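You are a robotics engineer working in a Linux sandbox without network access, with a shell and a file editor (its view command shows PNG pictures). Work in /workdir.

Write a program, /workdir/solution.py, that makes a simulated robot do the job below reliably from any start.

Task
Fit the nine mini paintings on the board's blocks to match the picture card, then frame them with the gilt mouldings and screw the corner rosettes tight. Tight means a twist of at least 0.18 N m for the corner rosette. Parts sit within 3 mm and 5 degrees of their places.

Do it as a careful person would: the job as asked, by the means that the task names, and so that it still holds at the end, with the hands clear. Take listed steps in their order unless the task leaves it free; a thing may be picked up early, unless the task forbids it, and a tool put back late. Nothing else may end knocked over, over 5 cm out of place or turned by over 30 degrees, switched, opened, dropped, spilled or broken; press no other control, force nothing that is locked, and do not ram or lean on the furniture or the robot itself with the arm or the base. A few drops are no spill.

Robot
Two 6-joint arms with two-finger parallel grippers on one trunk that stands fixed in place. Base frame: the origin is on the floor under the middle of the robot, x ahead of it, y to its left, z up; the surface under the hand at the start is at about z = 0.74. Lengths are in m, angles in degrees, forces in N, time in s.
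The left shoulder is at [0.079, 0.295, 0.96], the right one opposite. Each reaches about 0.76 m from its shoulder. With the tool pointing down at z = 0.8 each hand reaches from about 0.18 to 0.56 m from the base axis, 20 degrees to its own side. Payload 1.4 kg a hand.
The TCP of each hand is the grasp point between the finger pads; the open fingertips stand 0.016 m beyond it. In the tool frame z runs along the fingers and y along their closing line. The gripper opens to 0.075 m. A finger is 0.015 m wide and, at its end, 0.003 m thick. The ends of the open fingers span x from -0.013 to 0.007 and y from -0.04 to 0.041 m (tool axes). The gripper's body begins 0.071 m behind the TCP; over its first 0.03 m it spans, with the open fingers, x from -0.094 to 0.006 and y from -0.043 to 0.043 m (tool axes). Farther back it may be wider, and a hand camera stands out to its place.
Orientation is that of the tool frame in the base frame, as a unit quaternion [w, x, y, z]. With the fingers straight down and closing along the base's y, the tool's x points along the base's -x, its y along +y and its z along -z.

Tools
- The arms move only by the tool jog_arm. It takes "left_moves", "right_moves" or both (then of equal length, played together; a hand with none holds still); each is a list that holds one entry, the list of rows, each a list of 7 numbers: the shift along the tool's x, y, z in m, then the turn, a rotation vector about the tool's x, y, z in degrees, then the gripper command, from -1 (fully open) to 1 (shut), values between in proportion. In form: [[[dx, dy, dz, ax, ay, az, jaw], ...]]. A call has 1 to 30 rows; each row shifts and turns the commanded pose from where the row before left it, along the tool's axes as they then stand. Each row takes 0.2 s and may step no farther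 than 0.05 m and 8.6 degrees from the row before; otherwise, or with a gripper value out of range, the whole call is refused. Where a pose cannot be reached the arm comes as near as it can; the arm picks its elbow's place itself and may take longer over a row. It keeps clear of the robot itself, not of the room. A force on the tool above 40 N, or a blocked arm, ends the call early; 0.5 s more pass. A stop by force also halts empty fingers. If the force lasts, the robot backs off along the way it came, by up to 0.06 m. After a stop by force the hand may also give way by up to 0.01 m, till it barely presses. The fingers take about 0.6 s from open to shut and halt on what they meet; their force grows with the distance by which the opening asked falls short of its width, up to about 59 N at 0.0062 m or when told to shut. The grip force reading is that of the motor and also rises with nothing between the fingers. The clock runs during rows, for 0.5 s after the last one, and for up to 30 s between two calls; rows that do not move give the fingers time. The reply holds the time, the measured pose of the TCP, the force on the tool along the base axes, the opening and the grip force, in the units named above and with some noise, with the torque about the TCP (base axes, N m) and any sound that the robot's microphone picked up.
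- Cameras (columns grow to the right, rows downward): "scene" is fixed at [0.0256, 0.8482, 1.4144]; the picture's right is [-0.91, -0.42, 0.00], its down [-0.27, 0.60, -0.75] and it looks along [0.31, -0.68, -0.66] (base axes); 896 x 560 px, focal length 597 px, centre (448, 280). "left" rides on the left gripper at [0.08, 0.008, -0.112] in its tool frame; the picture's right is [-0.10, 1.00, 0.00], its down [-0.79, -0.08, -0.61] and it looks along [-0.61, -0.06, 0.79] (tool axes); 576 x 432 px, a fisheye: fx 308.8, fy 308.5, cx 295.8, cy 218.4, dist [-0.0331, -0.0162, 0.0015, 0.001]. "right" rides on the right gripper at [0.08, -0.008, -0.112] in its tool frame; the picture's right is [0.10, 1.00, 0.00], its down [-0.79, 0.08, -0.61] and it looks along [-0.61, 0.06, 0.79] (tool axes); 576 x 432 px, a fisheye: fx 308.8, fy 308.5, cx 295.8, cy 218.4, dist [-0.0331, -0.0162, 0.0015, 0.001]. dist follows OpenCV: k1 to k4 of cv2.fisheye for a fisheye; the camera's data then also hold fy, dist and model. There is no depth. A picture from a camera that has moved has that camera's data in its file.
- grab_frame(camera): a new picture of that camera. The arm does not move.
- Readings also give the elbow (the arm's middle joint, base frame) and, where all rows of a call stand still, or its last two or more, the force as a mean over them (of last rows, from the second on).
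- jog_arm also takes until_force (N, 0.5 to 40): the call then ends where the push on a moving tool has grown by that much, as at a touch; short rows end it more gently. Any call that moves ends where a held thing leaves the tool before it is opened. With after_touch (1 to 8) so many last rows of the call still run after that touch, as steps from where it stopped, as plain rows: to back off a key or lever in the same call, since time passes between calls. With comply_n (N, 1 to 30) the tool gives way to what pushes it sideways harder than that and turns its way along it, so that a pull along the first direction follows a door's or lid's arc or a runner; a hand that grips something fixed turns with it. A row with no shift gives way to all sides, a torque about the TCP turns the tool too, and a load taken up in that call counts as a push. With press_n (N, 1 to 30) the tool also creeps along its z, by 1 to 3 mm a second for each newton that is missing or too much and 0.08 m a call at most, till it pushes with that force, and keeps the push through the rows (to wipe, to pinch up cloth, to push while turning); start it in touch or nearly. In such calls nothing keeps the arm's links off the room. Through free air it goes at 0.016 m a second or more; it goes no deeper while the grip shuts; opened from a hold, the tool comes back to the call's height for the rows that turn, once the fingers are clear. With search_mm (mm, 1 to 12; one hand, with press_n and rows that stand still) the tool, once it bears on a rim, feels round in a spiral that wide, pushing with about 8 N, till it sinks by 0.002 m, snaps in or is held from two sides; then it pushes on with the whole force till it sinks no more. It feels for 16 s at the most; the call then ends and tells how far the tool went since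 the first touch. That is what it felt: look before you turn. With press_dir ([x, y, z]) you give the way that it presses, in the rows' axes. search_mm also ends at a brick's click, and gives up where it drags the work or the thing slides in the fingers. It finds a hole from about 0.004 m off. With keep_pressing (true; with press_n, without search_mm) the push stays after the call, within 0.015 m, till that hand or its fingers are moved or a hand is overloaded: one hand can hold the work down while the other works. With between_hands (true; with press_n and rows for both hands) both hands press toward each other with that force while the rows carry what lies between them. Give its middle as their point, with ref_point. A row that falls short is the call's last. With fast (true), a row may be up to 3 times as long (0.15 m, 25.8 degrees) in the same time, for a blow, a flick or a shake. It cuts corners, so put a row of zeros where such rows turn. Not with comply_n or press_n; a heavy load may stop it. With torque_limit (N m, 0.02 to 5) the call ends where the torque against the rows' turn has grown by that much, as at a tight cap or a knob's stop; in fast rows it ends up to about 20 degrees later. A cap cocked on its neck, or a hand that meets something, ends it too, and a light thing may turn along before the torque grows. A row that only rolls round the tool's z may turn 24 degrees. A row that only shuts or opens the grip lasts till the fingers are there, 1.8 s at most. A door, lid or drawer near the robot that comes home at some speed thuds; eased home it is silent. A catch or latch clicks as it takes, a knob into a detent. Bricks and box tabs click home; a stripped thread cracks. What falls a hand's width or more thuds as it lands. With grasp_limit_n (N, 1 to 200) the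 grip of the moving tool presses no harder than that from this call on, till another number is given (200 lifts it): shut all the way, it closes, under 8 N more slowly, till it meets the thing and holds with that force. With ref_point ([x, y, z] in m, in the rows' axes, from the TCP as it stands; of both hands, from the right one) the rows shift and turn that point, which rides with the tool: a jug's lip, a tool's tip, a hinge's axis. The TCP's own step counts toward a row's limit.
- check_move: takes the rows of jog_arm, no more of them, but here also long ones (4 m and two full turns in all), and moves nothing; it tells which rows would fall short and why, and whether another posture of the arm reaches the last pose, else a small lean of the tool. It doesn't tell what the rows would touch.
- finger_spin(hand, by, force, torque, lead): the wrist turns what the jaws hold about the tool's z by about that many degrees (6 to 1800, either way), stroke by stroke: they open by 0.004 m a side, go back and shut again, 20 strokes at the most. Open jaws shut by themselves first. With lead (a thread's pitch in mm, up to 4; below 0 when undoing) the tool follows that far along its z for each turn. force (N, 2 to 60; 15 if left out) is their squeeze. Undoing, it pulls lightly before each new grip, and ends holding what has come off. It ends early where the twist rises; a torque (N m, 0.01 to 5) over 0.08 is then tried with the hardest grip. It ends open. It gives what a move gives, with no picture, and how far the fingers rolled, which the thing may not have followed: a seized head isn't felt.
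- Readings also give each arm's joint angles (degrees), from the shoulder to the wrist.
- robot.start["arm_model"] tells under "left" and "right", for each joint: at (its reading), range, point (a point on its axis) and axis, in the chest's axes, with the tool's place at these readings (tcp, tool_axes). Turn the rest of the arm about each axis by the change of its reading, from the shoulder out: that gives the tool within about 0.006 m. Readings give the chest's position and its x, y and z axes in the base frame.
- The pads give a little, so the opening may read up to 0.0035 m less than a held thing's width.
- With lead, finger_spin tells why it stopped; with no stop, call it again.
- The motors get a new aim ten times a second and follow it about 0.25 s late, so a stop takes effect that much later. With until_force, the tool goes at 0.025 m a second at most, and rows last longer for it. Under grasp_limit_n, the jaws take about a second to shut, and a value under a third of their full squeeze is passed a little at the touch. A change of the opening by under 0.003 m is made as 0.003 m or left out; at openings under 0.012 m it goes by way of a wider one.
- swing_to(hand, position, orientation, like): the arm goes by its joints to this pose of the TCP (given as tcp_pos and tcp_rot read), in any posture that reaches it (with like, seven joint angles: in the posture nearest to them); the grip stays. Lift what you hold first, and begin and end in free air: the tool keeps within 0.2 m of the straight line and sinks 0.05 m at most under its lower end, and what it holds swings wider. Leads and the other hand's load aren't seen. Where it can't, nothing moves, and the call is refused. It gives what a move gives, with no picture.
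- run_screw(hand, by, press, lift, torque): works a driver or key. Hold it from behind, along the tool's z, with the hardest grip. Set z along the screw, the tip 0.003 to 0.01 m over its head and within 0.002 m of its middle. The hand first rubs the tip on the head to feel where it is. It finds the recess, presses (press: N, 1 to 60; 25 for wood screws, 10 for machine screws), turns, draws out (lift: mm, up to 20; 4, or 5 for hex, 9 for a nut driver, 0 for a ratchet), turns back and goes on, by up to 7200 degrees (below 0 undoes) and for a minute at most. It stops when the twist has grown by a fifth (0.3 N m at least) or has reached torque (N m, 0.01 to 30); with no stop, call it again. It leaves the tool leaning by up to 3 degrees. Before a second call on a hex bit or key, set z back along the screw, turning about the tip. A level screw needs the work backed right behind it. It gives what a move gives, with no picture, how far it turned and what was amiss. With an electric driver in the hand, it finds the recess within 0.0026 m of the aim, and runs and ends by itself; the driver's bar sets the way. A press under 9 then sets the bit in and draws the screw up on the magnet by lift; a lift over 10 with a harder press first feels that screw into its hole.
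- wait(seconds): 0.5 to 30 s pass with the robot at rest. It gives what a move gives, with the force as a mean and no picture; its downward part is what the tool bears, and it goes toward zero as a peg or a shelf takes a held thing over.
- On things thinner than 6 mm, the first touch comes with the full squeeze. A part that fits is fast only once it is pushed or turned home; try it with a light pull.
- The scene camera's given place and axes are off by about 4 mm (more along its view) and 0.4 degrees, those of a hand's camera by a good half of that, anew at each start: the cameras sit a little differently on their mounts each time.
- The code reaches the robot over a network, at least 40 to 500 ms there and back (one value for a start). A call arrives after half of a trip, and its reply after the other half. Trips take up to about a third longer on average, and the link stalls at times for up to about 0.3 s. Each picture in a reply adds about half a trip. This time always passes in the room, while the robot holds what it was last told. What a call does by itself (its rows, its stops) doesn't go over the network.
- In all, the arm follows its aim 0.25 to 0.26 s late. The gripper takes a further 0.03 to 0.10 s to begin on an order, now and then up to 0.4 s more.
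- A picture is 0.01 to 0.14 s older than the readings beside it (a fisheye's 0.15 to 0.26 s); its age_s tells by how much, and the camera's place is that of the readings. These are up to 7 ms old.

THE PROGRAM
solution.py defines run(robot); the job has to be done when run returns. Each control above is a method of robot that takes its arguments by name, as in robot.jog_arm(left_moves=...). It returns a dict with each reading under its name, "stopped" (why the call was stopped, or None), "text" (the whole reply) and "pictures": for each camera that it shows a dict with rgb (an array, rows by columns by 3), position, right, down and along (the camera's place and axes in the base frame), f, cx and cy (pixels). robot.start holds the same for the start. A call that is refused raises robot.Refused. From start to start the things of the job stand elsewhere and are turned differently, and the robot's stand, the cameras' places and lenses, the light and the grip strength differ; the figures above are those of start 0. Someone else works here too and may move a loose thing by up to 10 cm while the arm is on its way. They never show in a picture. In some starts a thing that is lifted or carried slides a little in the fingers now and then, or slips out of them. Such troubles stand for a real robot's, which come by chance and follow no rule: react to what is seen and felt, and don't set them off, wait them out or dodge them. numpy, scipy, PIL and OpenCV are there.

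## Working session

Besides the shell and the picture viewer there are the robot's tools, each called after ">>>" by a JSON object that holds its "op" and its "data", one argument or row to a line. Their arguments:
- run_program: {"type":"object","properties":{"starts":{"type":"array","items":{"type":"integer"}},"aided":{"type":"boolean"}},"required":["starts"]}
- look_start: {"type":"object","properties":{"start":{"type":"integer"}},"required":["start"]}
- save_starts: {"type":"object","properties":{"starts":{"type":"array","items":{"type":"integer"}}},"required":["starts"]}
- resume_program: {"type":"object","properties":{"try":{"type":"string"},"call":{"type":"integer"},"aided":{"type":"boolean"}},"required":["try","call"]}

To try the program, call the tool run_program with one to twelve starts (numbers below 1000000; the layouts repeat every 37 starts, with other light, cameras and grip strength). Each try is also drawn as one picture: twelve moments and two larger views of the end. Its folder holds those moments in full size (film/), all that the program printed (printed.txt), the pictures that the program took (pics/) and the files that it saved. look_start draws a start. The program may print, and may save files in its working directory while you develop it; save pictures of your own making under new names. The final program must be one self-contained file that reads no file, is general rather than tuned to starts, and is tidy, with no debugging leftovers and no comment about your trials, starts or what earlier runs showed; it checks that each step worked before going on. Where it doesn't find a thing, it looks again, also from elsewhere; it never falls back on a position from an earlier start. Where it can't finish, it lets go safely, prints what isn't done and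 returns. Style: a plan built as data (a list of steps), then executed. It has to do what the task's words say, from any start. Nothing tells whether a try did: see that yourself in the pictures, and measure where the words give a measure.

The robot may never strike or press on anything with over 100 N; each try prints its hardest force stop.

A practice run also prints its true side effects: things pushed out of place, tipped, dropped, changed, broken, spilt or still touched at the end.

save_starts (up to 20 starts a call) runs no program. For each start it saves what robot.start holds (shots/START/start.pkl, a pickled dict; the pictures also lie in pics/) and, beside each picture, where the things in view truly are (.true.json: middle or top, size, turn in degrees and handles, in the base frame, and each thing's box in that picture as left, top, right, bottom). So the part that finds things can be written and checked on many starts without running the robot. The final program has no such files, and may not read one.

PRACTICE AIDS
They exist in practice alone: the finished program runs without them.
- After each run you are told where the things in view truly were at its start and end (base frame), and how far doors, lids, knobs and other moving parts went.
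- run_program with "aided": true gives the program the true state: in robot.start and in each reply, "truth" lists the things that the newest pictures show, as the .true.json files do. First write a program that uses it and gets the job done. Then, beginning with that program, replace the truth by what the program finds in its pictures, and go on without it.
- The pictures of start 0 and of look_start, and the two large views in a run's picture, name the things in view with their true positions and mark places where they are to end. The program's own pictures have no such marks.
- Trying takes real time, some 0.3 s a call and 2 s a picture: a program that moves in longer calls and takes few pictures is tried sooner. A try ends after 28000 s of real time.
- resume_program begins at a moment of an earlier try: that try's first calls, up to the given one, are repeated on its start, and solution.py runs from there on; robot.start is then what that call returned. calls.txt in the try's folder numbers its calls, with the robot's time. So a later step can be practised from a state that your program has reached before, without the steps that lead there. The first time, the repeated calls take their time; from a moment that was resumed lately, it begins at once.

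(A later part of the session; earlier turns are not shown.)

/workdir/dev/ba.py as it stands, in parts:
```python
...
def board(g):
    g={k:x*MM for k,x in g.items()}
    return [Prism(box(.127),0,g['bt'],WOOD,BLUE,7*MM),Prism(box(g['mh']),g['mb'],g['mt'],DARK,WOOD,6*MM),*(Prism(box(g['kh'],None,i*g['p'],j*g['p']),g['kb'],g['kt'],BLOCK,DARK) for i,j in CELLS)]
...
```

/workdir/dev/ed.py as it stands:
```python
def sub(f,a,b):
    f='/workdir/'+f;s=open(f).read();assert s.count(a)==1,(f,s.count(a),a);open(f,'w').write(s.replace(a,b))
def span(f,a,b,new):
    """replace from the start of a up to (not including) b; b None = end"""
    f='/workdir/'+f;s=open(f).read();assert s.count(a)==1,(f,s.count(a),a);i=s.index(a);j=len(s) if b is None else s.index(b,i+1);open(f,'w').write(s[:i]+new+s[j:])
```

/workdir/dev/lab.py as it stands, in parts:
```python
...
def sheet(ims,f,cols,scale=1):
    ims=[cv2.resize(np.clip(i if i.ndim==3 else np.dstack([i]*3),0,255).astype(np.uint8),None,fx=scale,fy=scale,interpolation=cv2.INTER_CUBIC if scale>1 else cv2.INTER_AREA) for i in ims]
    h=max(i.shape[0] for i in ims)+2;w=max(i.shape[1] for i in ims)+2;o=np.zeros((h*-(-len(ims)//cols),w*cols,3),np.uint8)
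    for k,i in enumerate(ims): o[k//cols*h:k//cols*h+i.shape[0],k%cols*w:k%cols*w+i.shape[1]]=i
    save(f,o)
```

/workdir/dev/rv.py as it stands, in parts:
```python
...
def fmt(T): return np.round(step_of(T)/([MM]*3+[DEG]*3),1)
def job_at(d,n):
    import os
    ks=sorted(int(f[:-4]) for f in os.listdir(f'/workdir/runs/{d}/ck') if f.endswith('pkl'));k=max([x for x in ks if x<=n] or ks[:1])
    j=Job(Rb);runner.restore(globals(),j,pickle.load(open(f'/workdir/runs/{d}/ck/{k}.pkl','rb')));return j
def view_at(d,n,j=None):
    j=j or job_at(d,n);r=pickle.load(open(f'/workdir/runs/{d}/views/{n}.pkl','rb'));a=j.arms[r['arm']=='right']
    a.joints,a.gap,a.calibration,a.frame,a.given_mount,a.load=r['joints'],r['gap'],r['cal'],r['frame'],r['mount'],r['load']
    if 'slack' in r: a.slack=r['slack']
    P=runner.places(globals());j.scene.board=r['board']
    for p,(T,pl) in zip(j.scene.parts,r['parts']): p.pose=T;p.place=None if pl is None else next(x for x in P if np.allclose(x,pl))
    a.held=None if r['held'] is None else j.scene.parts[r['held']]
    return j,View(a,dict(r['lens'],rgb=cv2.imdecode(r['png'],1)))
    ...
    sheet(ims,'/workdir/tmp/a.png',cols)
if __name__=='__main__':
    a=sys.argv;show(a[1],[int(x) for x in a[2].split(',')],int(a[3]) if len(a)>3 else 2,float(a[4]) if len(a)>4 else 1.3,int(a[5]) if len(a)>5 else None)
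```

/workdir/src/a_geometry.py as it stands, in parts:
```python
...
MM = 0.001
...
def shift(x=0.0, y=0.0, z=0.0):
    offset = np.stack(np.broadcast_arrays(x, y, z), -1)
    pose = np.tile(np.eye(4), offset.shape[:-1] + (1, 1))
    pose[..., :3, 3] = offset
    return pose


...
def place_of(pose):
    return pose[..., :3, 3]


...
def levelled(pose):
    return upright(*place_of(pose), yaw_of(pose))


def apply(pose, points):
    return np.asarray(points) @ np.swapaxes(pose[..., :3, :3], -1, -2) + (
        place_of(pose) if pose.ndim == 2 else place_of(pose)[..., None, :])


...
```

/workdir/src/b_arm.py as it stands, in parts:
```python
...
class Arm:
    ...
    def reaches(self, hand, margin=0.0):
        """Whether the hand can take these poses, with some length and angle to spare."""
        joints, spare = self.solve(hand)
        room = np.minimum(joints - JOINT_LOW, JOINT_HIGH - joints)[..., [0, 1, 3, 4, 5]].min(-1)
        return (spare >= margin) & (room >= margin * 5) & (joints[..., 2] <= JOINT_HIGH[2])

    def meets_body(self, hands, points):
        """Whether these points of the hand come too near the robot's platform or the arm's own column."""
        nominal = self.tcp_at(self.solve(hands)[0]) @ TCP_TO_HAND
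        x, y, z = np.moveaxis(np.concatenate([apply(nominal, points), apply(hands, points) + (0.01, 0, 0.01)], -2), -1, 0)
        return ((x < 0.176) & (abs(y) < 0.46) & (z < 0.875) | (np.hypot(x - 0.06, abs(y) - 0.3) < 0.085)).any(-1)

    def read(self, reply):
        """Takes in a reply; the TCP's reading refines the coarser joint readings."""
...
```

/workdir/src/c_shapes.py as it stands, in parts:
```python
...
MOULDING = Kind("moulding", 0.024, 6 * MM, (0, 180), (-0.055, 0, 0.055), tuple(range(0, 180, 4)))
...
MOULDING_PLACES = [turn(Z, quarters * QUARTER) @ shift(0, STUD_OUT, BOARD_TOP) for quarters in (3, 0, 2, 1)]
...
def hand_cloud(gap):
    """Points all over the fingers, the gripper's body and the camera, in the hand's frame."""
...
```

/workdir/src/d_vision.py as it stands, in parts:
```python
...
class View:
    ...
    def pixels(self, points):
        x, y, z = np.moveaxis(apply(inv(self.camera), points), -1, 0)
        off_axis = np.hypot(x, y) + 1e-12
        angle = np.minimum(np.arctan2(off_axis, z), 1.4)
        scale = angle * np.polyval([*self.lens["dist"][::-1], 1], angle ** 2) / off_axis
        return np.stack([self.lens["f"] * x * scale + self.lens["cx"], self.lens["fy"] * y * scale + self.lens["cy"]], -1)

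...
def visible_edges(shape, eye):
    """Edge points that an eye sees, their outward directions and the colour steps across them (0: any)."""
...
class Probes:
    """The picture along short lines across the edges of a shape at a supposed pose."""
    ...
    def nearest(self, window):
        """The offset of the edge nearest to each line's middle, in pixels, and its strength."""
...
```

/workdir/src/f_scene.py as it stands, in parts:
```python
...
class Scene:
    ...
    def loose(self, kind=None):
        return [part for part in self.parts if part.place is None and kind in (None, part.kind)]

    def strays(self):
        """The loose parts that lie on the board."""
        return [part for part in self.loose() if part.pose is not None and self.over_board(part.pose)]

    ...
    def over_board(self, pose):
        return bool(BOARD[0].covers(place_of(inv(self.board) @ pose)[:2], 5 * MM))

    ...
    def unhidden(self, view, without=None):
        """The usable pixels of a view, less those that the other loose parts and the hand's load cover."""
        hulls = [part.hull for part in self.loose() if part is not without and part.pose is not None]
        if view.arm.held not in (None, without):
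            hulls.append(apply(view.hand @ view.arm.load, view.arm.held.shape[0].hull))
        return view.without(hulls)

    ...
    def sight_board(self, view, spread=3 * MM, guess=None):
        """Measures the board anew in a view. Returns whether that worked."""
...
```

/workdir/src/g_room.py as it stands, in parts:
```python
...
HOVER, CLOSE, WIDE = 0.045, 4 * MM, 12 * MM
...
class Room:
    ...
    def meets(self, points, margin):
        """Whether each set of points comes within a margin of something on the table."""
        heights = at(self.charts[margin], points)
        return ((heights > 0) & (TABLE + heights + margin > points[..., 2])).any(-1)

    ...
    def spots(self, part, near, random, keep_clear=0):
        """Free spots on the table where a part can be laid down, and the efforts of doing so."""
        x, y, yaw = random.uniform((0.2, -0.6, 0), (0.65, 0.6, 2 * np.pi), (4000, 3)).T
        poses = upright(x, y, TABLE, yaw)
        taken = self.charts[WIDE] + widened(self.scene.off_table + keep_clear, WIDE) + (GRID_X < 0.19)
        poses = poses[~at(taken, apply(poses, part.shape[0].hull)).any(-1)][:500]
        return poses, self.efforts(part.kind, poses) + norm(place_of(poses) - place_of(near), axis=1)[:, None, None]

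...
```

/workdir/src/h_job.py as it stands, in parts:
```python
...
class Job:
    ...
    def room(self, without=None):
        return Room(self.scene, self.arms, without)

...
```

>>> {"op": "run_program", "data": {
  "starts": [6,20,27,9],
  "aided": true
}}

```text
start 6: the program ran to its end; ended at 714 s after 420 calls; force stops 0; side effects: none; picture: runs/019_start6/film.png
truly, at the start (base frame, m): mounting board middle [0.428, 0.094, 0.757], turned -17.0 degrees; mini painting middle [0.423, 0.527, 0.746], turned -89.0 degrees; mini painting middle [0.215, 0.188, 0.746], turned 92.0 degrees; mini painting middle [0.628, 0.414, 0.746], turned 73.0 degrees; mini painting middle [0.49, 0.431, 0.746], turned 122.0 degrees; mini painting middle [0.315, 0.507, 0.746], turned -173.0 degrees; mini painting middle [0.268, 0.302, 0.746], turned 151.0 degrees; mini painting middle [0.367, 0.378, 0.746], turned -3.0 degrees; mini painting middle [0.537, 0.326, 0.746], turned -141.0 degrees; mini painting middle [0.362, 0.306, 0.746], turned 5.0 degrees; gilt moulding middle [0.352, -0.1, 0.747], turned -1.0 degrees; gilt moulding middle [0.401, -0.152, 0.747], turned -178.0 degrees; gilt moulding middle [0.38, -0.202, 0.747], turned -180.0 degrees; gilt moulding middle [0.408, -0.251, 0.747], turned -4.0 degrees; corner rosette middle [0.27, -0.319, 0.746], turned -41.0 degrees; corner rosette middle [0.57, -0.305, 0.746], turned 79.0 degrees
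truly, at the end (base frame, m): mounting board middle [0.397, 0.021, 0.757], turned -2.0 degrees; mini painting middle [0.465, 0.086, 0.762], turned -92.0 degrees; mini painting middle [0.215, 0.188, 0.746], turned 92.0 degrees; mini painting middle [0.46, -0.047, 0.762], turned -92.0 degrees; mini painting middle [0.398, 0.088, 0.762], turned -92.0 degrees; mini painting middle [0.396, 0.021, 0.762], turned -92.0 degrees; mini painting middle [0.394, -0.044, 0.762], turned -92.0 degrees; mini painting middle [0.333, 0.089, 0.762], turned -92.0 degrees; mini painting middle [0.33, 0.023, 0.762], turned -92.0 degrees; mini painting middle [0.329, -0.042, 0.762], turned -92.0 degrees; gilt moulding middle [0.422, -0.408, 0.747], turned 8.0 degrees; gilt moulding middle [0.325, -0.368, 0.747], turned -147.0 degrees; gilt moulding middle [0.38, -0.202, 0.747], turned -180.0 degrees; gilt moulding middle [0.408, -0.251, 0.747], turned -4.0 degrees; corner rosette middle [0.27, -0.319, 0.746], turned -41.0 degrees; corner rosette middle [0.57, -0.305, 0.746], turned 79.0 degrees
bring the board within reach: stopped in row 14 (left hand): the held thing left the tool; the commanded pose is now the measured one
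bring the board within reach: the board has been moved
bring the board within reach: stopped in row 13 (left hand): the held thing left the tool; the commanded pose is now the measured one
bring the board within reach: the board has been moved
fit painting 2: no grasp leads the painting to its place
fit painting 2: no grasp leads the painting to its place
fit painting 2: no grasp leads the painting to its place
fit painting 2: no grasp leads the painting to its place
fit painting 2: no grasp leads the painting to its place
fit painting 2: no grasp leads the painting to its place
fit painting 2: no grasp leads the painting to its place
dev stop

start 20: the program ran to its end; ended at 916 s after 576 calls; force stops 0; side effects: none; picture: runs/019_start20/film.png
truly, at the start (base frame, m): mounting board middle [0.295, 0.096, 0.757], turned 82.0 degrees; mini painting middle [0.288, 0.306, 0.746], turned -116.0 degrees; mini painting middle [0.593, 0.401, 0.746], turned 19.0 degrees; mini painting middle [0.494, 0.25, 0.746], turned -57.0 degrees; mini painting middle [0.225, 0.589, 0.746], turned -123.0 degrees; mini painting middle [0.401, 0.592, 0.746], turned 46.0 degrees; mini painting middle [0.371, 0.331, 0.746], turned 30.0 degrees; mini painting middle [0.497, 0.355, 0.746], turned 57.0 degrees; mini painting middle [0.487, 0.01, 0.746], turned 6.0 degrees; mini painting middle [0.307, 0.51, 0.746], turned 1.0 degrees; gilt moulding middle [0.376, -0.099, 0.747], turned 0.0 degrees; gilt moulding middle [0.319, -0.15, 0.747], turned 179.0 degrees; gilt moulding middle [0.354, -0.218, 0.747], turned 180.0 degrees; gilt moulding middle [0.313, -0.269, 0.747], turned -3.0 degrees; corner rosette middle [0.609, -0.191, 0.746], turned 109.0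 degrees; corner rosette middle [0.326, -0.348, 0.746], turned 67.0 degrees
truly, at the end (base frame, m): mounting board middle [0.399, -0.023, 0.757], turned 90.0 degrees; mini painting middle [0.464, 0.044, 0.762], turned -90.0 degrees; mini painting middle [0.465, -0.023, 0.762], turned -90.0 degrees; mini painting middle [0.465, -0.089, 0.762], turned -90.0 degrees; mini painting middle [0.399, 0.042, 0.762], turned -90.0 degrees; mini painting middle [0.398, -0.023, 0.762], turned -90.0 degrees; mini painting middle [0.399, -0.089, 0.762], turned -90.0 degrees; mini painting middle [0.333, 0.042, 0.762], turned -90.0 degrees; mini painting middle [0.333, -0.024, 0.762], turned -90.0 degrees; mini painting middle [0.333, -0.089, 0.762], turned -90.0 degrees; gilt moulding middle [0.541, -0.352, 0.747], turned 78.0 degrees; gilt moulding middle [0.349, -0.413, 0.747], turned 150.0 degrees; gilt moulding middle [0.398, 0.091, 0.759], turned -180.0 degrees; gilt moulding middle [0.313, -0.269, 0.747], turned -3.0 degrees; corner rosette middle [0.609, -0.191, 0.746], turned 109.0 degrees; corner rosette middle [0.326, -0.348, 0.746], turned 67.0 degrees
bring the board within reach: the painting is not where it was
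bring the board within reach: stopped in row 11 (left hand): the held thing left the tool; the commanded pose is now the measured one
bring the board within reach: right hand out of reach, approached as far as the arm can
bring the board within reach: stopped in row 13 (left hand): the held thing left the tool; the commanded pose is now the measured one
bring the board within reach: the board has been moved
fit painting 7: stopped in row 7 (left hand): the held thing left the tool; the commanded pose is now the measured one
lay moulding 1: the fingers met something
lay moulding 2: the moulding does not sit in its place
clear the board: the moulding is not where it was
clear the board: the moulding is not where it was
clear the board: no grasp leads the moulding to its place
dev stop

start 27: the program ran to its end; ended at 827 s after 570 calls; force stops 0; side effects: none; picture: runs/019_start27/film.png
truly, at the start (base frame, m): mounting board middle [0.563, 0.078, 0.757], turned -96.0 degrees; mini painting middle [0.652, 0.366, 0.746], turned -34.0 degrees; mini painting middle [0.338, 0.08, 0.746], turned 155.0 degrees; mini painting middle [0.441, 0.479, 0.746], turned -124.0 degrees; mini painting middle [0.539, 0.546, 0.746], turned -84.0 degrees; mini painting middle [0.345, 0.47, 0.746], turned 33.0 degrees; mini painting middle [0.557, 0.456, 0.746], turned -113.0 degrees; mini painting middle [0.621, 0.264, 0.746], turned 99.0 degrees; mini painting middle [0.408, 0.27, 0.746], turned -118.0 degrees; mini painting middle [0.502, 0.323, 0.746], turned -16.0 degrees; gilt moulding middle [0.493, -0.119, 0.747], turned 6.0 degrees; gilt moulding middle [0.487, -0.2, 0.747], turned -174.0 degrees; gilt moulding middle [0.447, -0.258, 0.747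], turned 179.0 degrees; gilt moulding middle [0.49, -0.335, 0.747], turned -3.0 degrees; corner rosette middle [0.362, -0.415, 0.746], turned 169.0 degrees; corner rosette middle [0.519, -0.416, 0.746], turned 79.0 degrees
truly, at the end (base frame, m): mounting board middle [0.393, 0.004, 0.757], turned -89.0 degrees; mini painting middle [0.457, 0.072, 0.762], turned -89.0 degrees; mini painting middle [0.459, 0.006, 0.762], turned -89.0 degrees; mini painting middle [0.46, -0.06, 0.762], turned -89.0 degrees; mini painting middle [0.391, 0.07, 0.762], turned -88.0 degrees; mini painting middle [0.393, 0.005, 0.762], turned -89.0 degrees; mini painting middle [0.394, -0.061, 0.762], turned -88.0 degrees; mini painting middle [0.326, 0.068, 0.762], turned -88.0 degrees; mini painting middle [0.328, 0.003, 0.762], turned -89.0 degrees; mini painting middle [0.329, -0.064, 0.762], turned -88.0 degrees; gilt moulding middle [0.472, -0.44, 0.747], turned -38.0 degrees; gilt moulding middle [0.487, -0.2, 0.747], turned -174.0 degrees; gilt moulding middle [0.391, 0.119, 0.759], turned -179.0 degrees; gilt moulding middle [0.611, -0.289, 0.747], turned 63.0 degrees; corner rosette middle [0.362, -0.415, 0.746], turned 169.0 degrees; corner rosette middle [0.519, -0.416, 0.746], turned 79.0 degrees
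fit painting 1: the painting is not where it was
fit painting 7: the painting is not where it was
fit painting 1: the painting is not where it was
fit painting 7: the painting is not where it was
fit painting 1: the painting does not sit in its place
clear the board: the spot on the table is not free
lay moulding 1: the moulding does not go between its studs
lay moulding 2: the moulding is not where it was put
clear the board: no grasp leads the moulding to its place
clear the board: no grasp leads the moulding to its place
clear the board: no grasp leads the moulding to its place
dev stop

start 9: the program ran to its end; ended at 614 s after 494 calls; force stops 0; side effects: none; picture: runs/019_start9/film.png
truly, at the start (base frame, m): mounting board middle [0.449, -0.011, 0.757], turned -91.0 degrees; mini painting middle [0.576, 0.299, 0.746], turned -34.0 degrees; mini painting middle [0.382, 0.293, 0.746], turned 3.0 degrees; mini painting middle [0.438, 0.479, 0.746], turned -87.0 degrees; mini painting middle [0.661, 0.288, 0.746], turned 3.0 degrees; mini painting middle [0.481, 0.346, 0.746], turned -46.0 degrees; mini painting middle [0.647, 0.014, 0.746], turned 53.0 degrees; mini painting middle [0.65, 0.412, 0.746], turned 102.0 degrees; mini painting middle [0.527, 0.186, 0.746], turned 73.0 degrees; mini painting middle [0.614, 0.179, 0.746], turned -19.0 degrees; gilt moulding middle [0.503, -0.201, 0.747], turned 0.0 degrees; gilt moulding middle [0.468, -0.254, 0.747], turned 178.0 degrees; gilt moulding middle [0.515, -0.308, 0.747], turned 177.0 degrees; gilt moulding middle [0.469, -0.362, 0.747], turned 1.0 degrees; corner rosette middle [0.365, -0.459, 0.746], turned -125.0 degrees; corner rosette middle [0.469, -0.43, 0.746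], turned 6.0 degrees
truly, at the end (base frame, m): mounting board middle [0.407, -0.02, 0.757], turned -89.0 degrees; mini painting middle [0.471, 0.046, 0.762], turned -89.0 degrees; mini painting middle [0.472, -0.02, 0.762], turned -89.0 degrees; mini painting middle [0.473, -0.085, 0.762], turned -89.0 degrees; mini painting middle [0.406, 0.046, 0.762], turned -89.0 degrees; mini painting middle [0.407, -0.02, 0.762], turned -89.0 degrees; mini painting middle [0.408, -0.086, 0.762], turned -89.0 degrees; mini painting middle [0.34, 0.045, 0.762], turned -89.0 degrees; mini painting middle [0.341, -0.022, 0.762], turned -89.0 degrees; mini painting middle [0.342, -0.088, 0.762], turned -89.0 degrees; gilt moulding middle [0.503, -0.201, 0.747], turned 0.0 degrees; gilt moulding middle [0.468, -0.254, 0.747], turned 178.0 degrees; gilt moulding middle [0.515, -0.308, 0.747], turned 177.0 degrees; gilt moulding middle [0.524, -0.02, 0.759], turned 92.0 degrees; corner rosette middle [0.365, -0.459, 0.746], turned -125.0 degrees; corner rosette middle [0.469, -0.43, 0.746], turned 6.0 degrees
fit painting 9: the painting is not where it was
lay moulding 1: the moulding is not where it was put
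clear the board: no grasp leads the moulding to its place
clear the board: no grasp leads the moulding to its place
clear the board: no grasp leads the moulding to its place
clear the board: no grasp leads the moulding to its place
clear the board: no grasp leads the moulding to its place
clear the board: no grasp leads the moulding to its place
clear the board: no grasp leads the moulding to its place
clear the board: no grasp leads the moulding to its place
Not done: clear the board; lay moulding 1; lay moulding 2; lay moulding 3; lay moulding 4; start rosette 1; start rosette 2; start rosette 3; start rosette 4
```

```bash
cd /workdir
for d in 9 27 20; do echo == $d; awk '/lay moulding 1/{c++} c>=1' runs/019_start$d/trace.txt | cut -c1-150 | grep -v "see_load" | head -42; done
```

```text
== 9
 417  514.7  ===== lay moulding 1 real 669 cpu 90
 417  514.7  take right moulding 13 from (0.422 -0.363 0.744 h1 t20) to (0.510 -0.072 0.759 h91 t20) final e0.2
 420  523.9    sight moulding OK [ 7.5 -0.4 -0.8  0.  -0.   0.2] n155 s0.91
 427  532.0   close_on [ 1.8 -0.   0.4  0.  -0.4  0.1] gap 0.0227
 431  536.4  see_work [ 5.8 -2.  45.3  0.5 -1.3 -0.3] board [396.4 -19.1 740.    1.3] n927 s0.81 F [-2.3 -1.4  0. ]
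 433  538.4  see_work [ 0.5 10.9 31.9 -0.1 -0.5  0. ] board [396.4 -19.5 740.1   1.3] n898 s0.82 F [-3.  -1.4  0.7]
 438  543.3  see_work [-0.6 11.   2.9  0.3  0.4 -0.5] board [397.1 -20.3 741.5   1.6] n719 s0.78 F [ 1.6  0.4 -1.2]
 443  547.6  see_work [-0.1 11.5  5.4 -0.  -0.  -0.1] board [396.7 -20.6 741.    1.7] n720 s0.77 F [-2.  -0.6 -0.4]
 443  547.6  steer
 445  550.0   see_work [ 0.3  6.3  2.4  1.2  0.3 -0.1] board [396.5 -20.1 741.1   1.7] n667 s0.74 F [2.  0.4 0.8]
 447  552.4   see_work [ 0.6  3.3  3.   2.   0.6 -0. ] board [396.  -20.  741.3   1.8] n675 s0.77 F [2.  0.1 0.9]
 449  554.5   see_work [-0.   0.7  2.2  1.7  0.2  0.1] board [395.9 -20.1 741.    1.7] n673 s0.76 F [ 0.8 -1.2  1.4]
 449  554.5  steer True
 453  558.8   sight moulding FAIL [ 0.   1.3 -0.2 -0.1 -0.9  1. ] n59 s0.34
 453  558.8  SETBACK Setback('the moulding is not where it was put')
 453  558.8  ===== recover real 723 cpu 96
 457  563.5  ===== find lost parts real 725 cpu 96
 457  563.5  find moulding
 461  570.9  ===== clear the board real 735 cpu 102
 461  570.9  SETBACK Setback('no grasp leads the moulding to its place')
 461  570.9  ===== recover real 736 cpu 102
 465  577.7  ===== clear the board real 739 cpu 102
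 465  577.7  SETBACK Setback('no grasp leads the moulding to its place')
 465  577.7  ===== recover real 739 cpu 103
 469  582.4  ===== clear the board real 741 cpu 103
 469  582.4  SETBACK Setback('no grasp leads the moulding to its place')
 469  582.4  ===== recover real 742 cpu 104
 473  587.2  ===== clear the board real 744 cpu 104
 473  587.2  SETBACK Setback('no grasp leads the moulding to its place')
 473  587.2  ===== recover real 745 cpu 104
 477  591.9  ===== clear the board real 746 cpu 104
 477  591.9  SETBACK Setback('no grasp leads the moulding to its place')
 477  591.9  ===== recover real 747 cpu 105
 481  596.5  ===== clear the board real 749 cpu 105
 481  596.5  SETBACK Setback('no grasp leads the moulding to its place')
 481  596.5  ===== recover real 750 cpu 105
 485  601.1  ===== clear the board real 752 cpu 106
 485  601.1  SETBACK Setback('no grasp leads the moulding to its place')
 485  601.1  ===== recover real 753 cpu 106
 489  605.9  ===== clear the board real 755 cpu 106
 489  605.9  SETBACK Setback('no grasp leads the moulding to its place')
 489  605.9  ===== recover real 755 cpu 107
== 27
 472  686.7  ===== lay moulding 1 real 811 cpu 112
 472  686.7  take right moulding 9 from (0.425 -0.338 0.747 h-3 t20) to (0.498 -0.052 0.760 h91 t20) final e0.2
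 475  694.9    sight moulding OK [-0.1  1.2  0.9 -0.   0.  -0.1] n164 s0.94
 481  703.2   close_on [-0.9 -0.9  0.1  0.   0.2 -0. ] gap 0.0228
 485  708.1  see_work [-0.9 -0.9 47.1  0.1 -0.5  0. ] board [384.7  -0.8 740.9   1. ] n1055 s0.92 F [-0.9 -0.3 -0.5]
 488  711.4  see_work [-0.7 10.6 31.4 -0.1  0.   0.1] board [384.7  -1.  741.2   1. ] n970 s0.87 F [ 0.7  0.  -1.8]
 491  714.9  see_work [-1.4 11.2  5.8  0.   1.  -0.1] board [384.7  -1.3 741.    1.1] n866 s0.92 F [-1.2 -0.7 -0.3]
 491  714.9  steer
 493  717.7   see_work [ 0.3  5.6 -1.3  1.2  0.5 -0. ] board [383.8  -0.6 741.4   1.2] n825 s0.93 F [ 1.2 -0.3 -0.9]
 495  720.3   see_work [ 1.2  1.7  2.4  1.5 -0.1 -0.2] board [383.5  -0.7 741.4   1.1] n806 s0.93 F [ 2.6  0.3 -1.2]
 497  723.0   see_work [ 1.2  1.7  2.2  1.6 -0.2 -0.2] board [383.2  -0.4 740.6   1.2] n795 s0.92 F [ 2.5 -0.1  3.7]
 499  725.6   see_work [ 1.2  1.8  2.2  1.8 -0.2 -0.3] board [383.2  -0.3 740.5   1.2] n816 s0.94 F [ 1.7 -1.   3.3]
 501  728.1   see_work [ 1.1  1.9  2.3  1.8 -0.2 -0.4] board [383.2  -0.4 740.5   1.2] n806 s0.93 F [ 0.  -1.1  0.7]
 503  730.7   see_work [-0.7  2.   2.1  1.5 -0.2 -0.5] board [383.   -0.1 740.8   1.2] n808 s0.93 F [ 0.9 -1.1  0.7]
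 505  733.2   see_work [-1.   2.   2.5  2.  -0.  -0.5] board [383.4  -0.3 740.8   1.2] n814 s0.94 F [ 1.9 -0.3  1. ]
 507  735.8   see_work [-1.2  2.   2.3  1.9 -0.  -0.5] board [383.1  -0.5 740.7   1.2] n806 s0.93 F [-0.2 -1.8  0.4]
 507  735.8  steer False
 507  735.8  SETBACK Setback('the moulding does not go between its studs')
 507  735.8  ===== recover real 874 cpu 120
 512  741.8  lay_down (0.596 -0.295 0.740 h-118 t0)
 519  752.9  ===== lay moulding 2 real 893 cpu 121
 519  752.9  take right moulding 11 from (0.382 -0.261 0.749 h-2 t10) to (0.326 0.113 0.759 h1 t10) final e0.0
 521  756.5    sight moulding OK [ 1.6 -2.1 -0.4  0.   0.   0.1] n164 s0.94
 527  764.8   close_on [ 0.6 -0.7  0.7  0.  -0.2 -0.3] gap 0.0228
 531  770.0  see_work [-2.5  1.2 48.1  0.1  0.4  0.1] board [384.   -1.8 738.1   0.9] n1097 s0.91 F [-1.6 -1.8 -0.5]
 536  775.6  see_work [-0.8 11.5 30.5  0.1 -0.2 -0.1] board [384.   -1.4 738.9   0.9] n1045 s0.92 F [0.4 1.1 0.3]
 539  779.1  see_work [-0.3 12.1  5.9 -0.1 -0.  -0.1] board [383.8  -2.1 738.5   0.9] n882 s0.90 F [-1.9 -0.7 -0.9]
 539  779.1  steer
 541  782.0   see_work [-0.7  4.8 -1.4  0.6 -0.4 -0.3] board [384.   -2.1 739.    0.9] n812 s0.90 F [ 1.5  1.5 -0.2]
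 543  784.6   see_work [-0.3  2.1 -1.2  1.1 -0.7 -0.2] board [384.4  -2.1 739.4   0.9] n790 s0.89 F [-0.1  1.5 -0.1]
 545  787.1   see_work [-0.4  2.2 -1.   1.6 -0.8 -0.1] board [384.2  -2.6 739.2   0.9] n791 s0.89 F [-0.4  2.1 -0.7]
 547  789.5   see_work [ 1.2 -0.2  0.2  1.3 -0.8 -0.1] board [383.9  -2.6 738.7   0.9] n800 s0.88 F [-1.1 -0.3 -0.3]
 547  789.5  steer True
 551  794.8   sight moulding FAIL [-0.6  0.1  0.2 -0.1  0.5  0. ] n101 s0.58
 551  794.8  SETBACK Setback('the moulding is not where it was put')
 551  794.8  ===== recover real 951 cpu 127
 555  800.3  ===== find lost parts real 954 cpu 127
 555  800.3  find moulding
 558  808.5  ===== clear the board real 961 cpu 129
 558  808.5  SETBACK Setback('no grasp leads the moulding to its place')
 558  808.5  ===== recover real 962 cpu 130
 562  816.4  ===== clear the board real 966 cpu 130
== 20
 476  745.2  ===== lay moulding 1 real 840 cpu 115
 476  745.2  take right moulding 13 from (0.466 -0.336 0.748 h25 t10) to (0.537 -0.377 0.746 h78 t10) stage e1.6
 479  753.9    sight moulding OK [ 1.1  3.1 -1.3  0.1  0.1  0.3] n140 s0.80
 488  766.3   close_on [-3.1  1.9  2.1  0.4  0.8 -0.1] gap 0.0231
 490  768.2  lay_down (0.548 -0.323 0.740 h78 t0)
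 497  779.2  take right moulding 13 from (0.554 -0.271 0.747 h-102 t10) to (0.507 -0.074 0.759 h90 t10) final e0.0
 499  783.9    sight moulding OK [ 2.5  2.9  2.4 -0.   0.1 -0.5] n137 s0.79
 504  791.3  SETBACK Setback('the fingers met something')
 504  791.3  ===== recover real 872 cpu 118
 508  796.7  ===== lay moulding 2 real 874 cpu 119
 508  796.7  take right moulding 11 from (0.293 -0.216 0.745 h0 t10) to (0.337 0.095 0.757 h0 t10) final e0.0
 510  801.0    sight moulding OK [ 1.3  1.7 -2.7  0.2 -0.   0.2] n163 s0.94
 519  813.6   close_on [-7.4 -2.5  2.1 -0.4  1.7  0.5] gap 0.0227
 523  819.0  see_work [-22.6  -0.3  21.1  -1.8   2.3   0.6] board [392.6 -20.1 739.8   0.2] n950 s0.89 F [-0.5 -0.8 -0.3]
 528  825.1  see_work [-1.3  9.4 30.6 -0.3  0.3  0.1] board [392.7 -19.7 739.9   0.1] n1081 s0.92 F [ 0.9 -0.6 -0.3]
 531  828.8  see_work [ 0.4 11.1  6.5  0.1  0.2 -0.1] board [392.7 -19.9 739.8   0.1] n905 s0.90 F [0.1 0.9 0.3]
 531  828.8  steer
 533  831.8   see_work [ 0.5  2.7 -0.6  0.7  0.2 -0.2] board [393.  -20.2 740.4   0.2] n831 s0.90 F [ 1.7  2.1 -0.2]
 535  834.3   see_work [ 0.4  2.1 -0.3  1.1  0.  -0.1] board [392.6 -20.3 740.3   0.1] n820 s0.91 F [ 0.1  2.1 -0.1]
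 537  836.7   see_work [ 0.4  2.1  0.   1.4 -0.2 -0.1] board [392.8 -20.3 740.4   0.2] n807 s0.91 F [-0.5  2.7 -0.6]
 539  839.3   see_work [ 0.6  2.3  0.4  1.9 -0.4 -0. ] board [392.5 -20.9 740.6   0.1] n802 s0.91 F [-0.6  2.3 -0.6]
 541  842.0   see_work [ 0.7  2.4  0.2  2.3 -0.3  0. ] board [392.7 -20.8 740.    0.2] n803 s0.91 F [0.1 2.7 0.1]
 543  844.9   see_work [ 0.5  1.8  1.5  2.5 -1.1 -0.4] board [392.3 -20.6 740.2   0.2] n797 s0.91 F [ 1.1  1.3 -1.5]
 545  847.7   see_work [ 0.3 -0.1  2.   1.6 -0.7  0.1] board [392.2 -20.5 739.8   0.2] n808 s0.92 F [-0.1  1.1 -0.4]
 545  847.7  steer True
 549  853.0   sight moulding OK [-1.9 -0.7  1.8  0.1  1.9 -0.1] n120 s0.69
 549  853.0  SETBACK Setback('the moulding does not sit in its place')
 549  853.0  ===== recover real 957 cpu 127
 553  858.6  ===== clear the board real 960 cpu 127
 553  858.6  take left moulding 11 from (0.336 0.094 0.762 h0 t10) to (0.328 0.145 0.746 h15 t10) final e1.6
 556  866.5    sight moulding FAIL [ 1.1  0.6 -0.7  0.1 -0.4  0.1] n112 s0.64
 556  866.5  SETBACK Setback('the moulding is not where it was')
 556  866.5  ===== recover real 970 cpu 132
 560  876.2  ===== clear the board real 975 cpu 132
 560  876.2  take left moulding 11 from (0.276 -0.057 0.759 h-90 t10) to (0.391 0.150 0.746 h-13 t10) final e1.7
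 563  880.7    sight moulding FAIL [ 0.3  2.8 -1.1 -0.4  0.3  0.1] n53 s0.50
 563  880.7  SETBACK Setback('the moulding is not where it was')
 563  880.7  ===== recover real 982 cpu 136
 567  889.5  ===== find lost parts real 987 cpu 136
 567  889.5  find moulding
 570  898.9    sight rosette OK [ 1.1 -2.5 -0.5  0.1 -0.1 -0. ] n60 s0.95
 572  907.0    sight moulding OK [-1.8  3.9 -0.2 -0.2  0.3  0.2] n120 s0.69
```

```bash
cd /workdir/dev; cat > t20.py <<'EOF'
from rv import *
for d,ns in (('019_start9',(445,447,449)),('019_start27',(493,495,497,507,541,543,545,547)),('019_start20',(533,535,541,543,545))):
    for n in ns:
        j,v=view_at(d,n);H=inv(j.scene.board)@v.hand;p=min(MOULDING_PLACES,key=lambda p:norm((p-H)[:2,3]));print(d,n,'hand',fmt(inv(p)@H),'load',fmt(v.arm.load),v.arm.gap)
EOF
python t20.py; python rv.py 019_start9 449,453 2 1.5
```

```text
019_start9 445 hand [  44.9    6.4    6.6  -33.9    1.8 -176.3] load [ 40.4   0.3 -20.6  33.4   0.1 176.7] 0.0227
019_start9 447 hand [  45.5    3.1    7.1  -34.2    3.  -176. ] load [ 40.4   0.3 -20.6  33.4   0.1 176.7] 0.0227
019_start9 449 hand [  45.3    1.     6.   -33.6    2.4 -176.2] load [ 40.4   0.3 -20.6  33.4   0.1 176.7] 0.0227
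019_start27 493 hand [  55.9    5.     5.4  -31.     1.7 -177.1] load [  50.8    0.4  -25.1  -30.2   -0.  -177.4] 0.0228
019_start27 495 hand [  55.4    1.8    5.3  -31.2    2.2 -177.2] load [  50.8    0.4  -25.1  -30.2   -0.  -177.4] 0.0228
019_start27 497 hand [  54.9    1.8    4.2  -31.3    2.4 -177.1] load [ 49.9   0.6 -21.2  31.3   0.1 177.2] 0.0228
019_start27 507 hand [ 53.3   1.8   5.1  31.6  -2.8 177. ] load [ 49.7   0.6 -21.5  31.8   0.1 177.2] 0.0228
019_start27 541 hand [-53.9   5.    5.4   0.6 -10.5  -0.6] load [ 51.2   0.3 -15.7   0.   10.    0.3] 0.0228
019_start27 543 hand [-53.2   2.2   5.2   1.  -10.4  -0.5] load [ 51.2   0.3 -15.7   0.   10.    0.3] 0.0228
019_start27 545 hand [-53.6   1.7   4.9   1.5 -10.2  -0.5] load [ 51.3   0.2 -15.6   0.    9.7   0.3] 0.0228
019_start27 547 hand [-52.   -0.1   5.9   1.3 -10.   -0.5] load [ 51.1   0.1 -15.4   0.    9.4   0.3] 0.0228
019_start20 533 hand [-61.3   2.6   6.2   0.6  -9.7  -0.1] load [ 59.9  -0.2 -16.4  -0.    9.5  -0.1] 0.0227
019_start20 535 hand [-61.8   2.1   6.1   1.1  -9.7  -0.2] load [ 59.9  -0.3 -16.7  -0.    9.7  -0.1] 0.0227
019_start20 541 hand [-61.1   2.1   5.9   2.3 -10.1  -0.1] load [ 59.8  -0.  -17.   -0.    9.8  -0. ] 0.0227
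019_start20 543 hand [-62.    2.3   7.4   2.5 -10.7  -0.7] load [ 59.8  -0.1 -17.1  -0.    9.8  -0. ] 0.0227
019_start20 545 hand [-61.7  -0.2   7.7   1.7 -10.5  -0.1] load [ 59.9   0.  -17.1   0.    9.8   0. ] 0.0227
```

View /workdir/tmp/a.png

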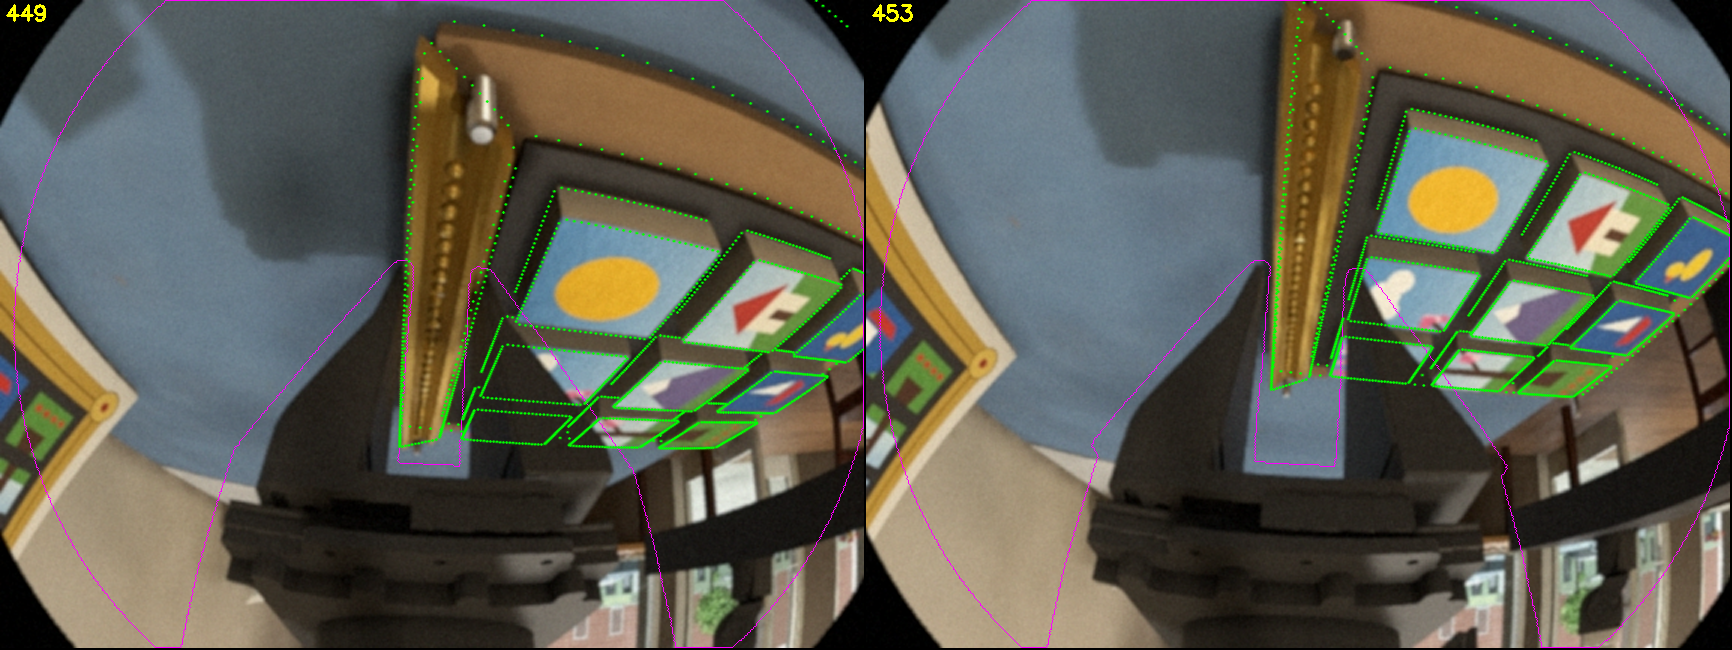

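```bash
cd /workdir/dev; cat >> rv.py <<'EOF'
def probe_im(v,shape,T,clear,S=3,win=2.5):
    p=Probes(v,shape,T,clear,8);off,st=p.nearest(win);P,O,_=visible_edges(shape,apply(inv(T),place_of(v.camera)));U=v.pixels(apply(T,P))
    im=cv2.resize(v.lens['rgb'],None,fx=S,fy=S,interpolation=cv2.INTER_CUBIC)
    for u,o,s,ok in zip(U,off,st,p.usable):
        if ok: cv2.circle(im,tuple(np.round(((u+.5)*S-.5)*16).astype(int)),16,(0,255,0) if abs(o)<1 and s>.4 else (255,0,0) if s<=.4 else (0,255,255) if o>0 else (255,0,255),-1,cv2.LINE_AA,4)
    U=U[p.usable];lo=np.maximum((U.min(0)-15)*S,0).astype(int);hi=((U.max(0)+15)*S).astype(int);return im[lo[1]:hi[1],lo[0]:hi[0]]
EOF
python - <<'EOF'
import re
s=open('rv.py').read();i=s.index("if __name__");k=s.index('def probe_im');open('rv.py','w').write(s[:i]+s[k:]+s[i:k])
EOF
cat > t21.py <<'EOF'
from rv import *
ims=[]
for d,n in (('019_start9',453),('019_start27',551),('019_start20',549),('019_start20',556)):
    j,v=view_at(d,n);S=j.scene;m=next(p for p in S.loose(MOULDING) if p.pose is not None and S.over_board(p.pose));S.sight_board(v)
    p=min(MOULDING_PLACES,key=lambda p:norm((S.board@p-m.pose)[:2,3]));ims.append(probe_im(v,m.shape,S.board@p,S.unhidden(v,m)))
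sheet(ims,'../tmp/a.png',4)
EOF
python t21.py
```

```text
(no output)
```

View /workdir/tmp/a.png

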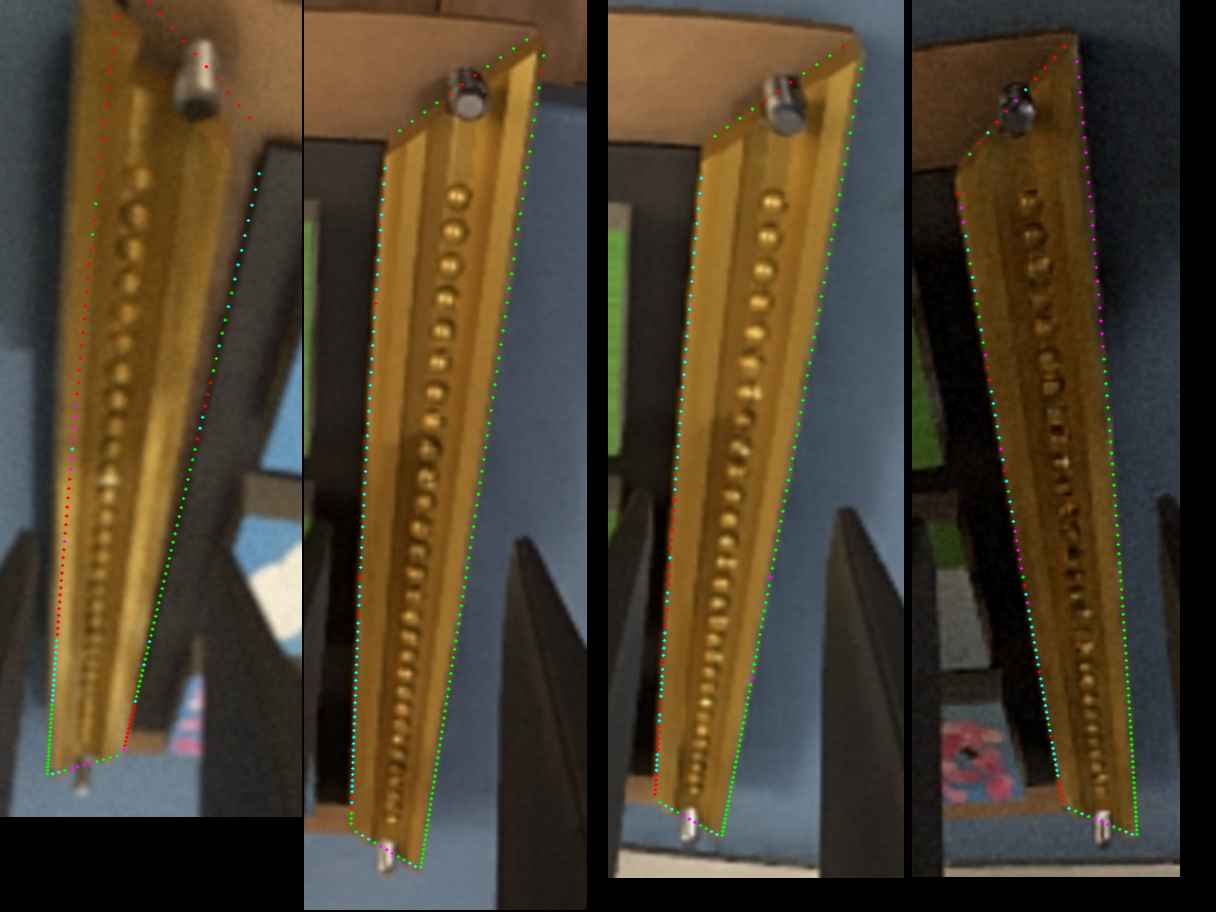

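```bash
cd /workdir/dev; cat > t22.py <<'EOF'
from rv import *
for d,n,k in (('019_start9',461,None),('019_start27',558,None),('019_start6',400,1)):
    j=job_at(d,n);S=j.scene;p=S.strays()[0] if k is None else S.parts[k];R=j.room(p);print(d,fmt(p.pose),fmt(S.board))
    for a in j.arms:
        H=levelled(p.pose)@p.kind.grasps;c=hand_cloud(p.kind.width+4*MM);r=a.reaches(H,2*MM)&a.reaches(shift(z=HOVER)@H,-2*MM)
        print(a.name,''.join('.' if not x else 'm' if m else 'b' if b else 'O' for x,m,b in zip(r,R.meets(apply(H,c),0),a.meets_body(H,c))))
    sp=R.spots(p,p.pose,j.random);print(len(sp[0]),np.isfinite(sp[1]).any(0).sum(1))
EOF
python t22.py; cd ..; grep -B6 -A3 "SETBACK" runs/019_start6/trace.txt | cut -c1-190 | head -52
```

```text
019_start9 [525.8  -4.5 741.4   0.   -0.1 -87.5] [396.6 -18.9 740.8   0.5  -0.2   1.3]
left ..mmmmm...mmmm.....mm..............m......
right ..............mm........mmmm....mmm.....mm
500 [42 42]
019_start27 [394.2 123.6 744.1   0.1   0.    1.2] [383.6  -0.8 738.9   0.1   0.2   1. ]
left mmmmmmmmmmmmmmmmmmmmm.....................
right ..mmmmm...mmmm....mmm.....................
500 [42 28]
019_start6 [211.3 187.6 740.9   0.    0.1  91.7] [393.   17.9 740.1  -0.3   0.1  -2.3]
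left b.............bbbbbbbbbbb...
right ..bbbbbbbb............bbbbbb
500 [28 28]
  87  180.6   see_load [ 53.7  -0.3 -16.3] p11.2 True n71 s0.92
  87  180.6  lay_down (0.420 -0.411 0.740 h-172 t0)
  89  184.3   see_load [ 53.4  -0.3 -16.3] p11.2 True n70 s0.91
  94  193.9  slide_board (0.425 0.092 0.740 h-17 t0) (0.380 -0.020 0.740 h0 t0)
 100  205.9   close_on [-1.  -0.1 -0.   0.1  0.3 -0.2] gap 0.0286
 101  209.7     ! jog_arm [('stopped', 'stopped in row 14 (left hand): the held thing left the tool; the commanded pose is now the measured one')]
 101  209.7  SETBACK Setback('stopped in row 14 (left hand): the held thing left the tool; the commanded pose is now the measured one')
 101  209.7  ===== recover real 267 cpu 69
 105  215.8  ===== bring the board within reach real 271 cpu 69
 105  215.8  slide_board (0.425 0.092 0.740 h-17 t0) (0.380 -0.020 0.740 h0 t0)
 107  219.6  SETBACK Setback('the board has been moved')
 107  219.6  ===== recover real 277 cpu 72
 111  226.5  ===== bring the board within reach real 281 cpu 72
 111  226.5  slide_board (0.411 0.056 0.741 h-10 t0) (0.380 -0.020 0.740 h0 t0)
 117  237.5   close_on [-0.3 -0.3  0.9 -0.1 -0.1  0.4] gap 0.0286
 118  241.3     ! jog_arm [('stopped', 'stopped in row 13 (left hand): the held thing left the tool; the commanded pose is now the measured one')]
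 118  241.3  SETBACK Setback('stopped in row 13 (left hand): the held thing left the tool; the commanded pose is now the measured one')
 118  241.3  ===== recover real 295 cpu 74
 122  247.5  ===== bring the board within reach real 299 cpu 74
 122  247.5  slide_board (0.412 0.058 0.740 h-10 t0) (0.380 -0.020 0.740 h0 t0)
 124  251.1  SETBACK Setback('the board has been moved')
 124  251.1  ===== recover real 304 cpu 76
 128  258.1  ===== fit painting 1 real 308 cpu 77
 128  258.1  take left painting 0 from (0.423 0.528 0.741 h1 t10) to (0.461 0.082 0.759 h-2 t10) final e0.0
--
 144  284.6   see_load [-1.5  0.  -1. ] p9.6 True n85 s0.98
 144  284.6   see_work [-0.4 -0.6  2.1  0.1 -0.1  0.1] board [393.8  20.2 740.3  -2.2] n220 s0.94 F [-1.1 -0.6 -1. ]
 144  284.6  steer True
 148  290.4   sight painting OK [-0.2  0.4 -0.9  0.3  0.4  0.1] n123 s0.98
 148  290.4  leave_fitted [-0.6 -0.2  1.2  0.5  0.3  0.2] n123 s0.98
 148  290.4  ===== fit painting 2 real 343 cpu 78
 148  290.4  SETBACK Setback('no grasp leads the painting to its place')
 148  290.4  ===== recover real 344 cpu 78
 152  297.0  ===== fit painting 3 real 348 cpu 79
 152  297.0  take left painting 2 from (0.629 0.412 0.746 h-17 t30) to (0.591 0.415 0.743 h-39 t30) stage e2.1
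--
 392  671.5   see_load [-0.   0.1 -2.3] p10.0 True n86 s0.99
 392  671.5   see_work [ 0.1  0.2  1.6 -0.  -0.5  0. ] board [392.9  18.4 739.1  -2.3] n545 s0.91 F [0.3 0.  1.4]
 392  671.5  steer True
 396  677.4   sight painting OK [ 0.  -0.  -0.4 -0.   0.3 -0. ] n125 s1.00
 396  677.4  leave_fitted [ 0.1  0.2  1.1 -0.1 -0.2 -0. ] n125 s1.00
 396  677.4  ===== fit painting 2 real 747 cpu 102
 396  677.4  SETBACK Setback('no grasp leads the painting to its place')
 396  677.4  ===== recover real 747 cpu 102
 400  684.4  ===== fit painting 2 real 750 cpu 102
 400  684.4  SETBACK Setback('no grasp leads the painting to its place')
 400  684.4  ===== recover real 751 cpu 103
 404  690.2  ===== fit painting 2 real 753 cpu 103
 404  690.2  SETBACK Setback('no grasp leads the painting to its place')
 404  690.2  ===== recover real 753 cpu 103
 408  696.0  ===== fit painting 2 real 756 cpu 103
 408  696.0  SETBACK Setback('no grasp leads the painting to its place')
```

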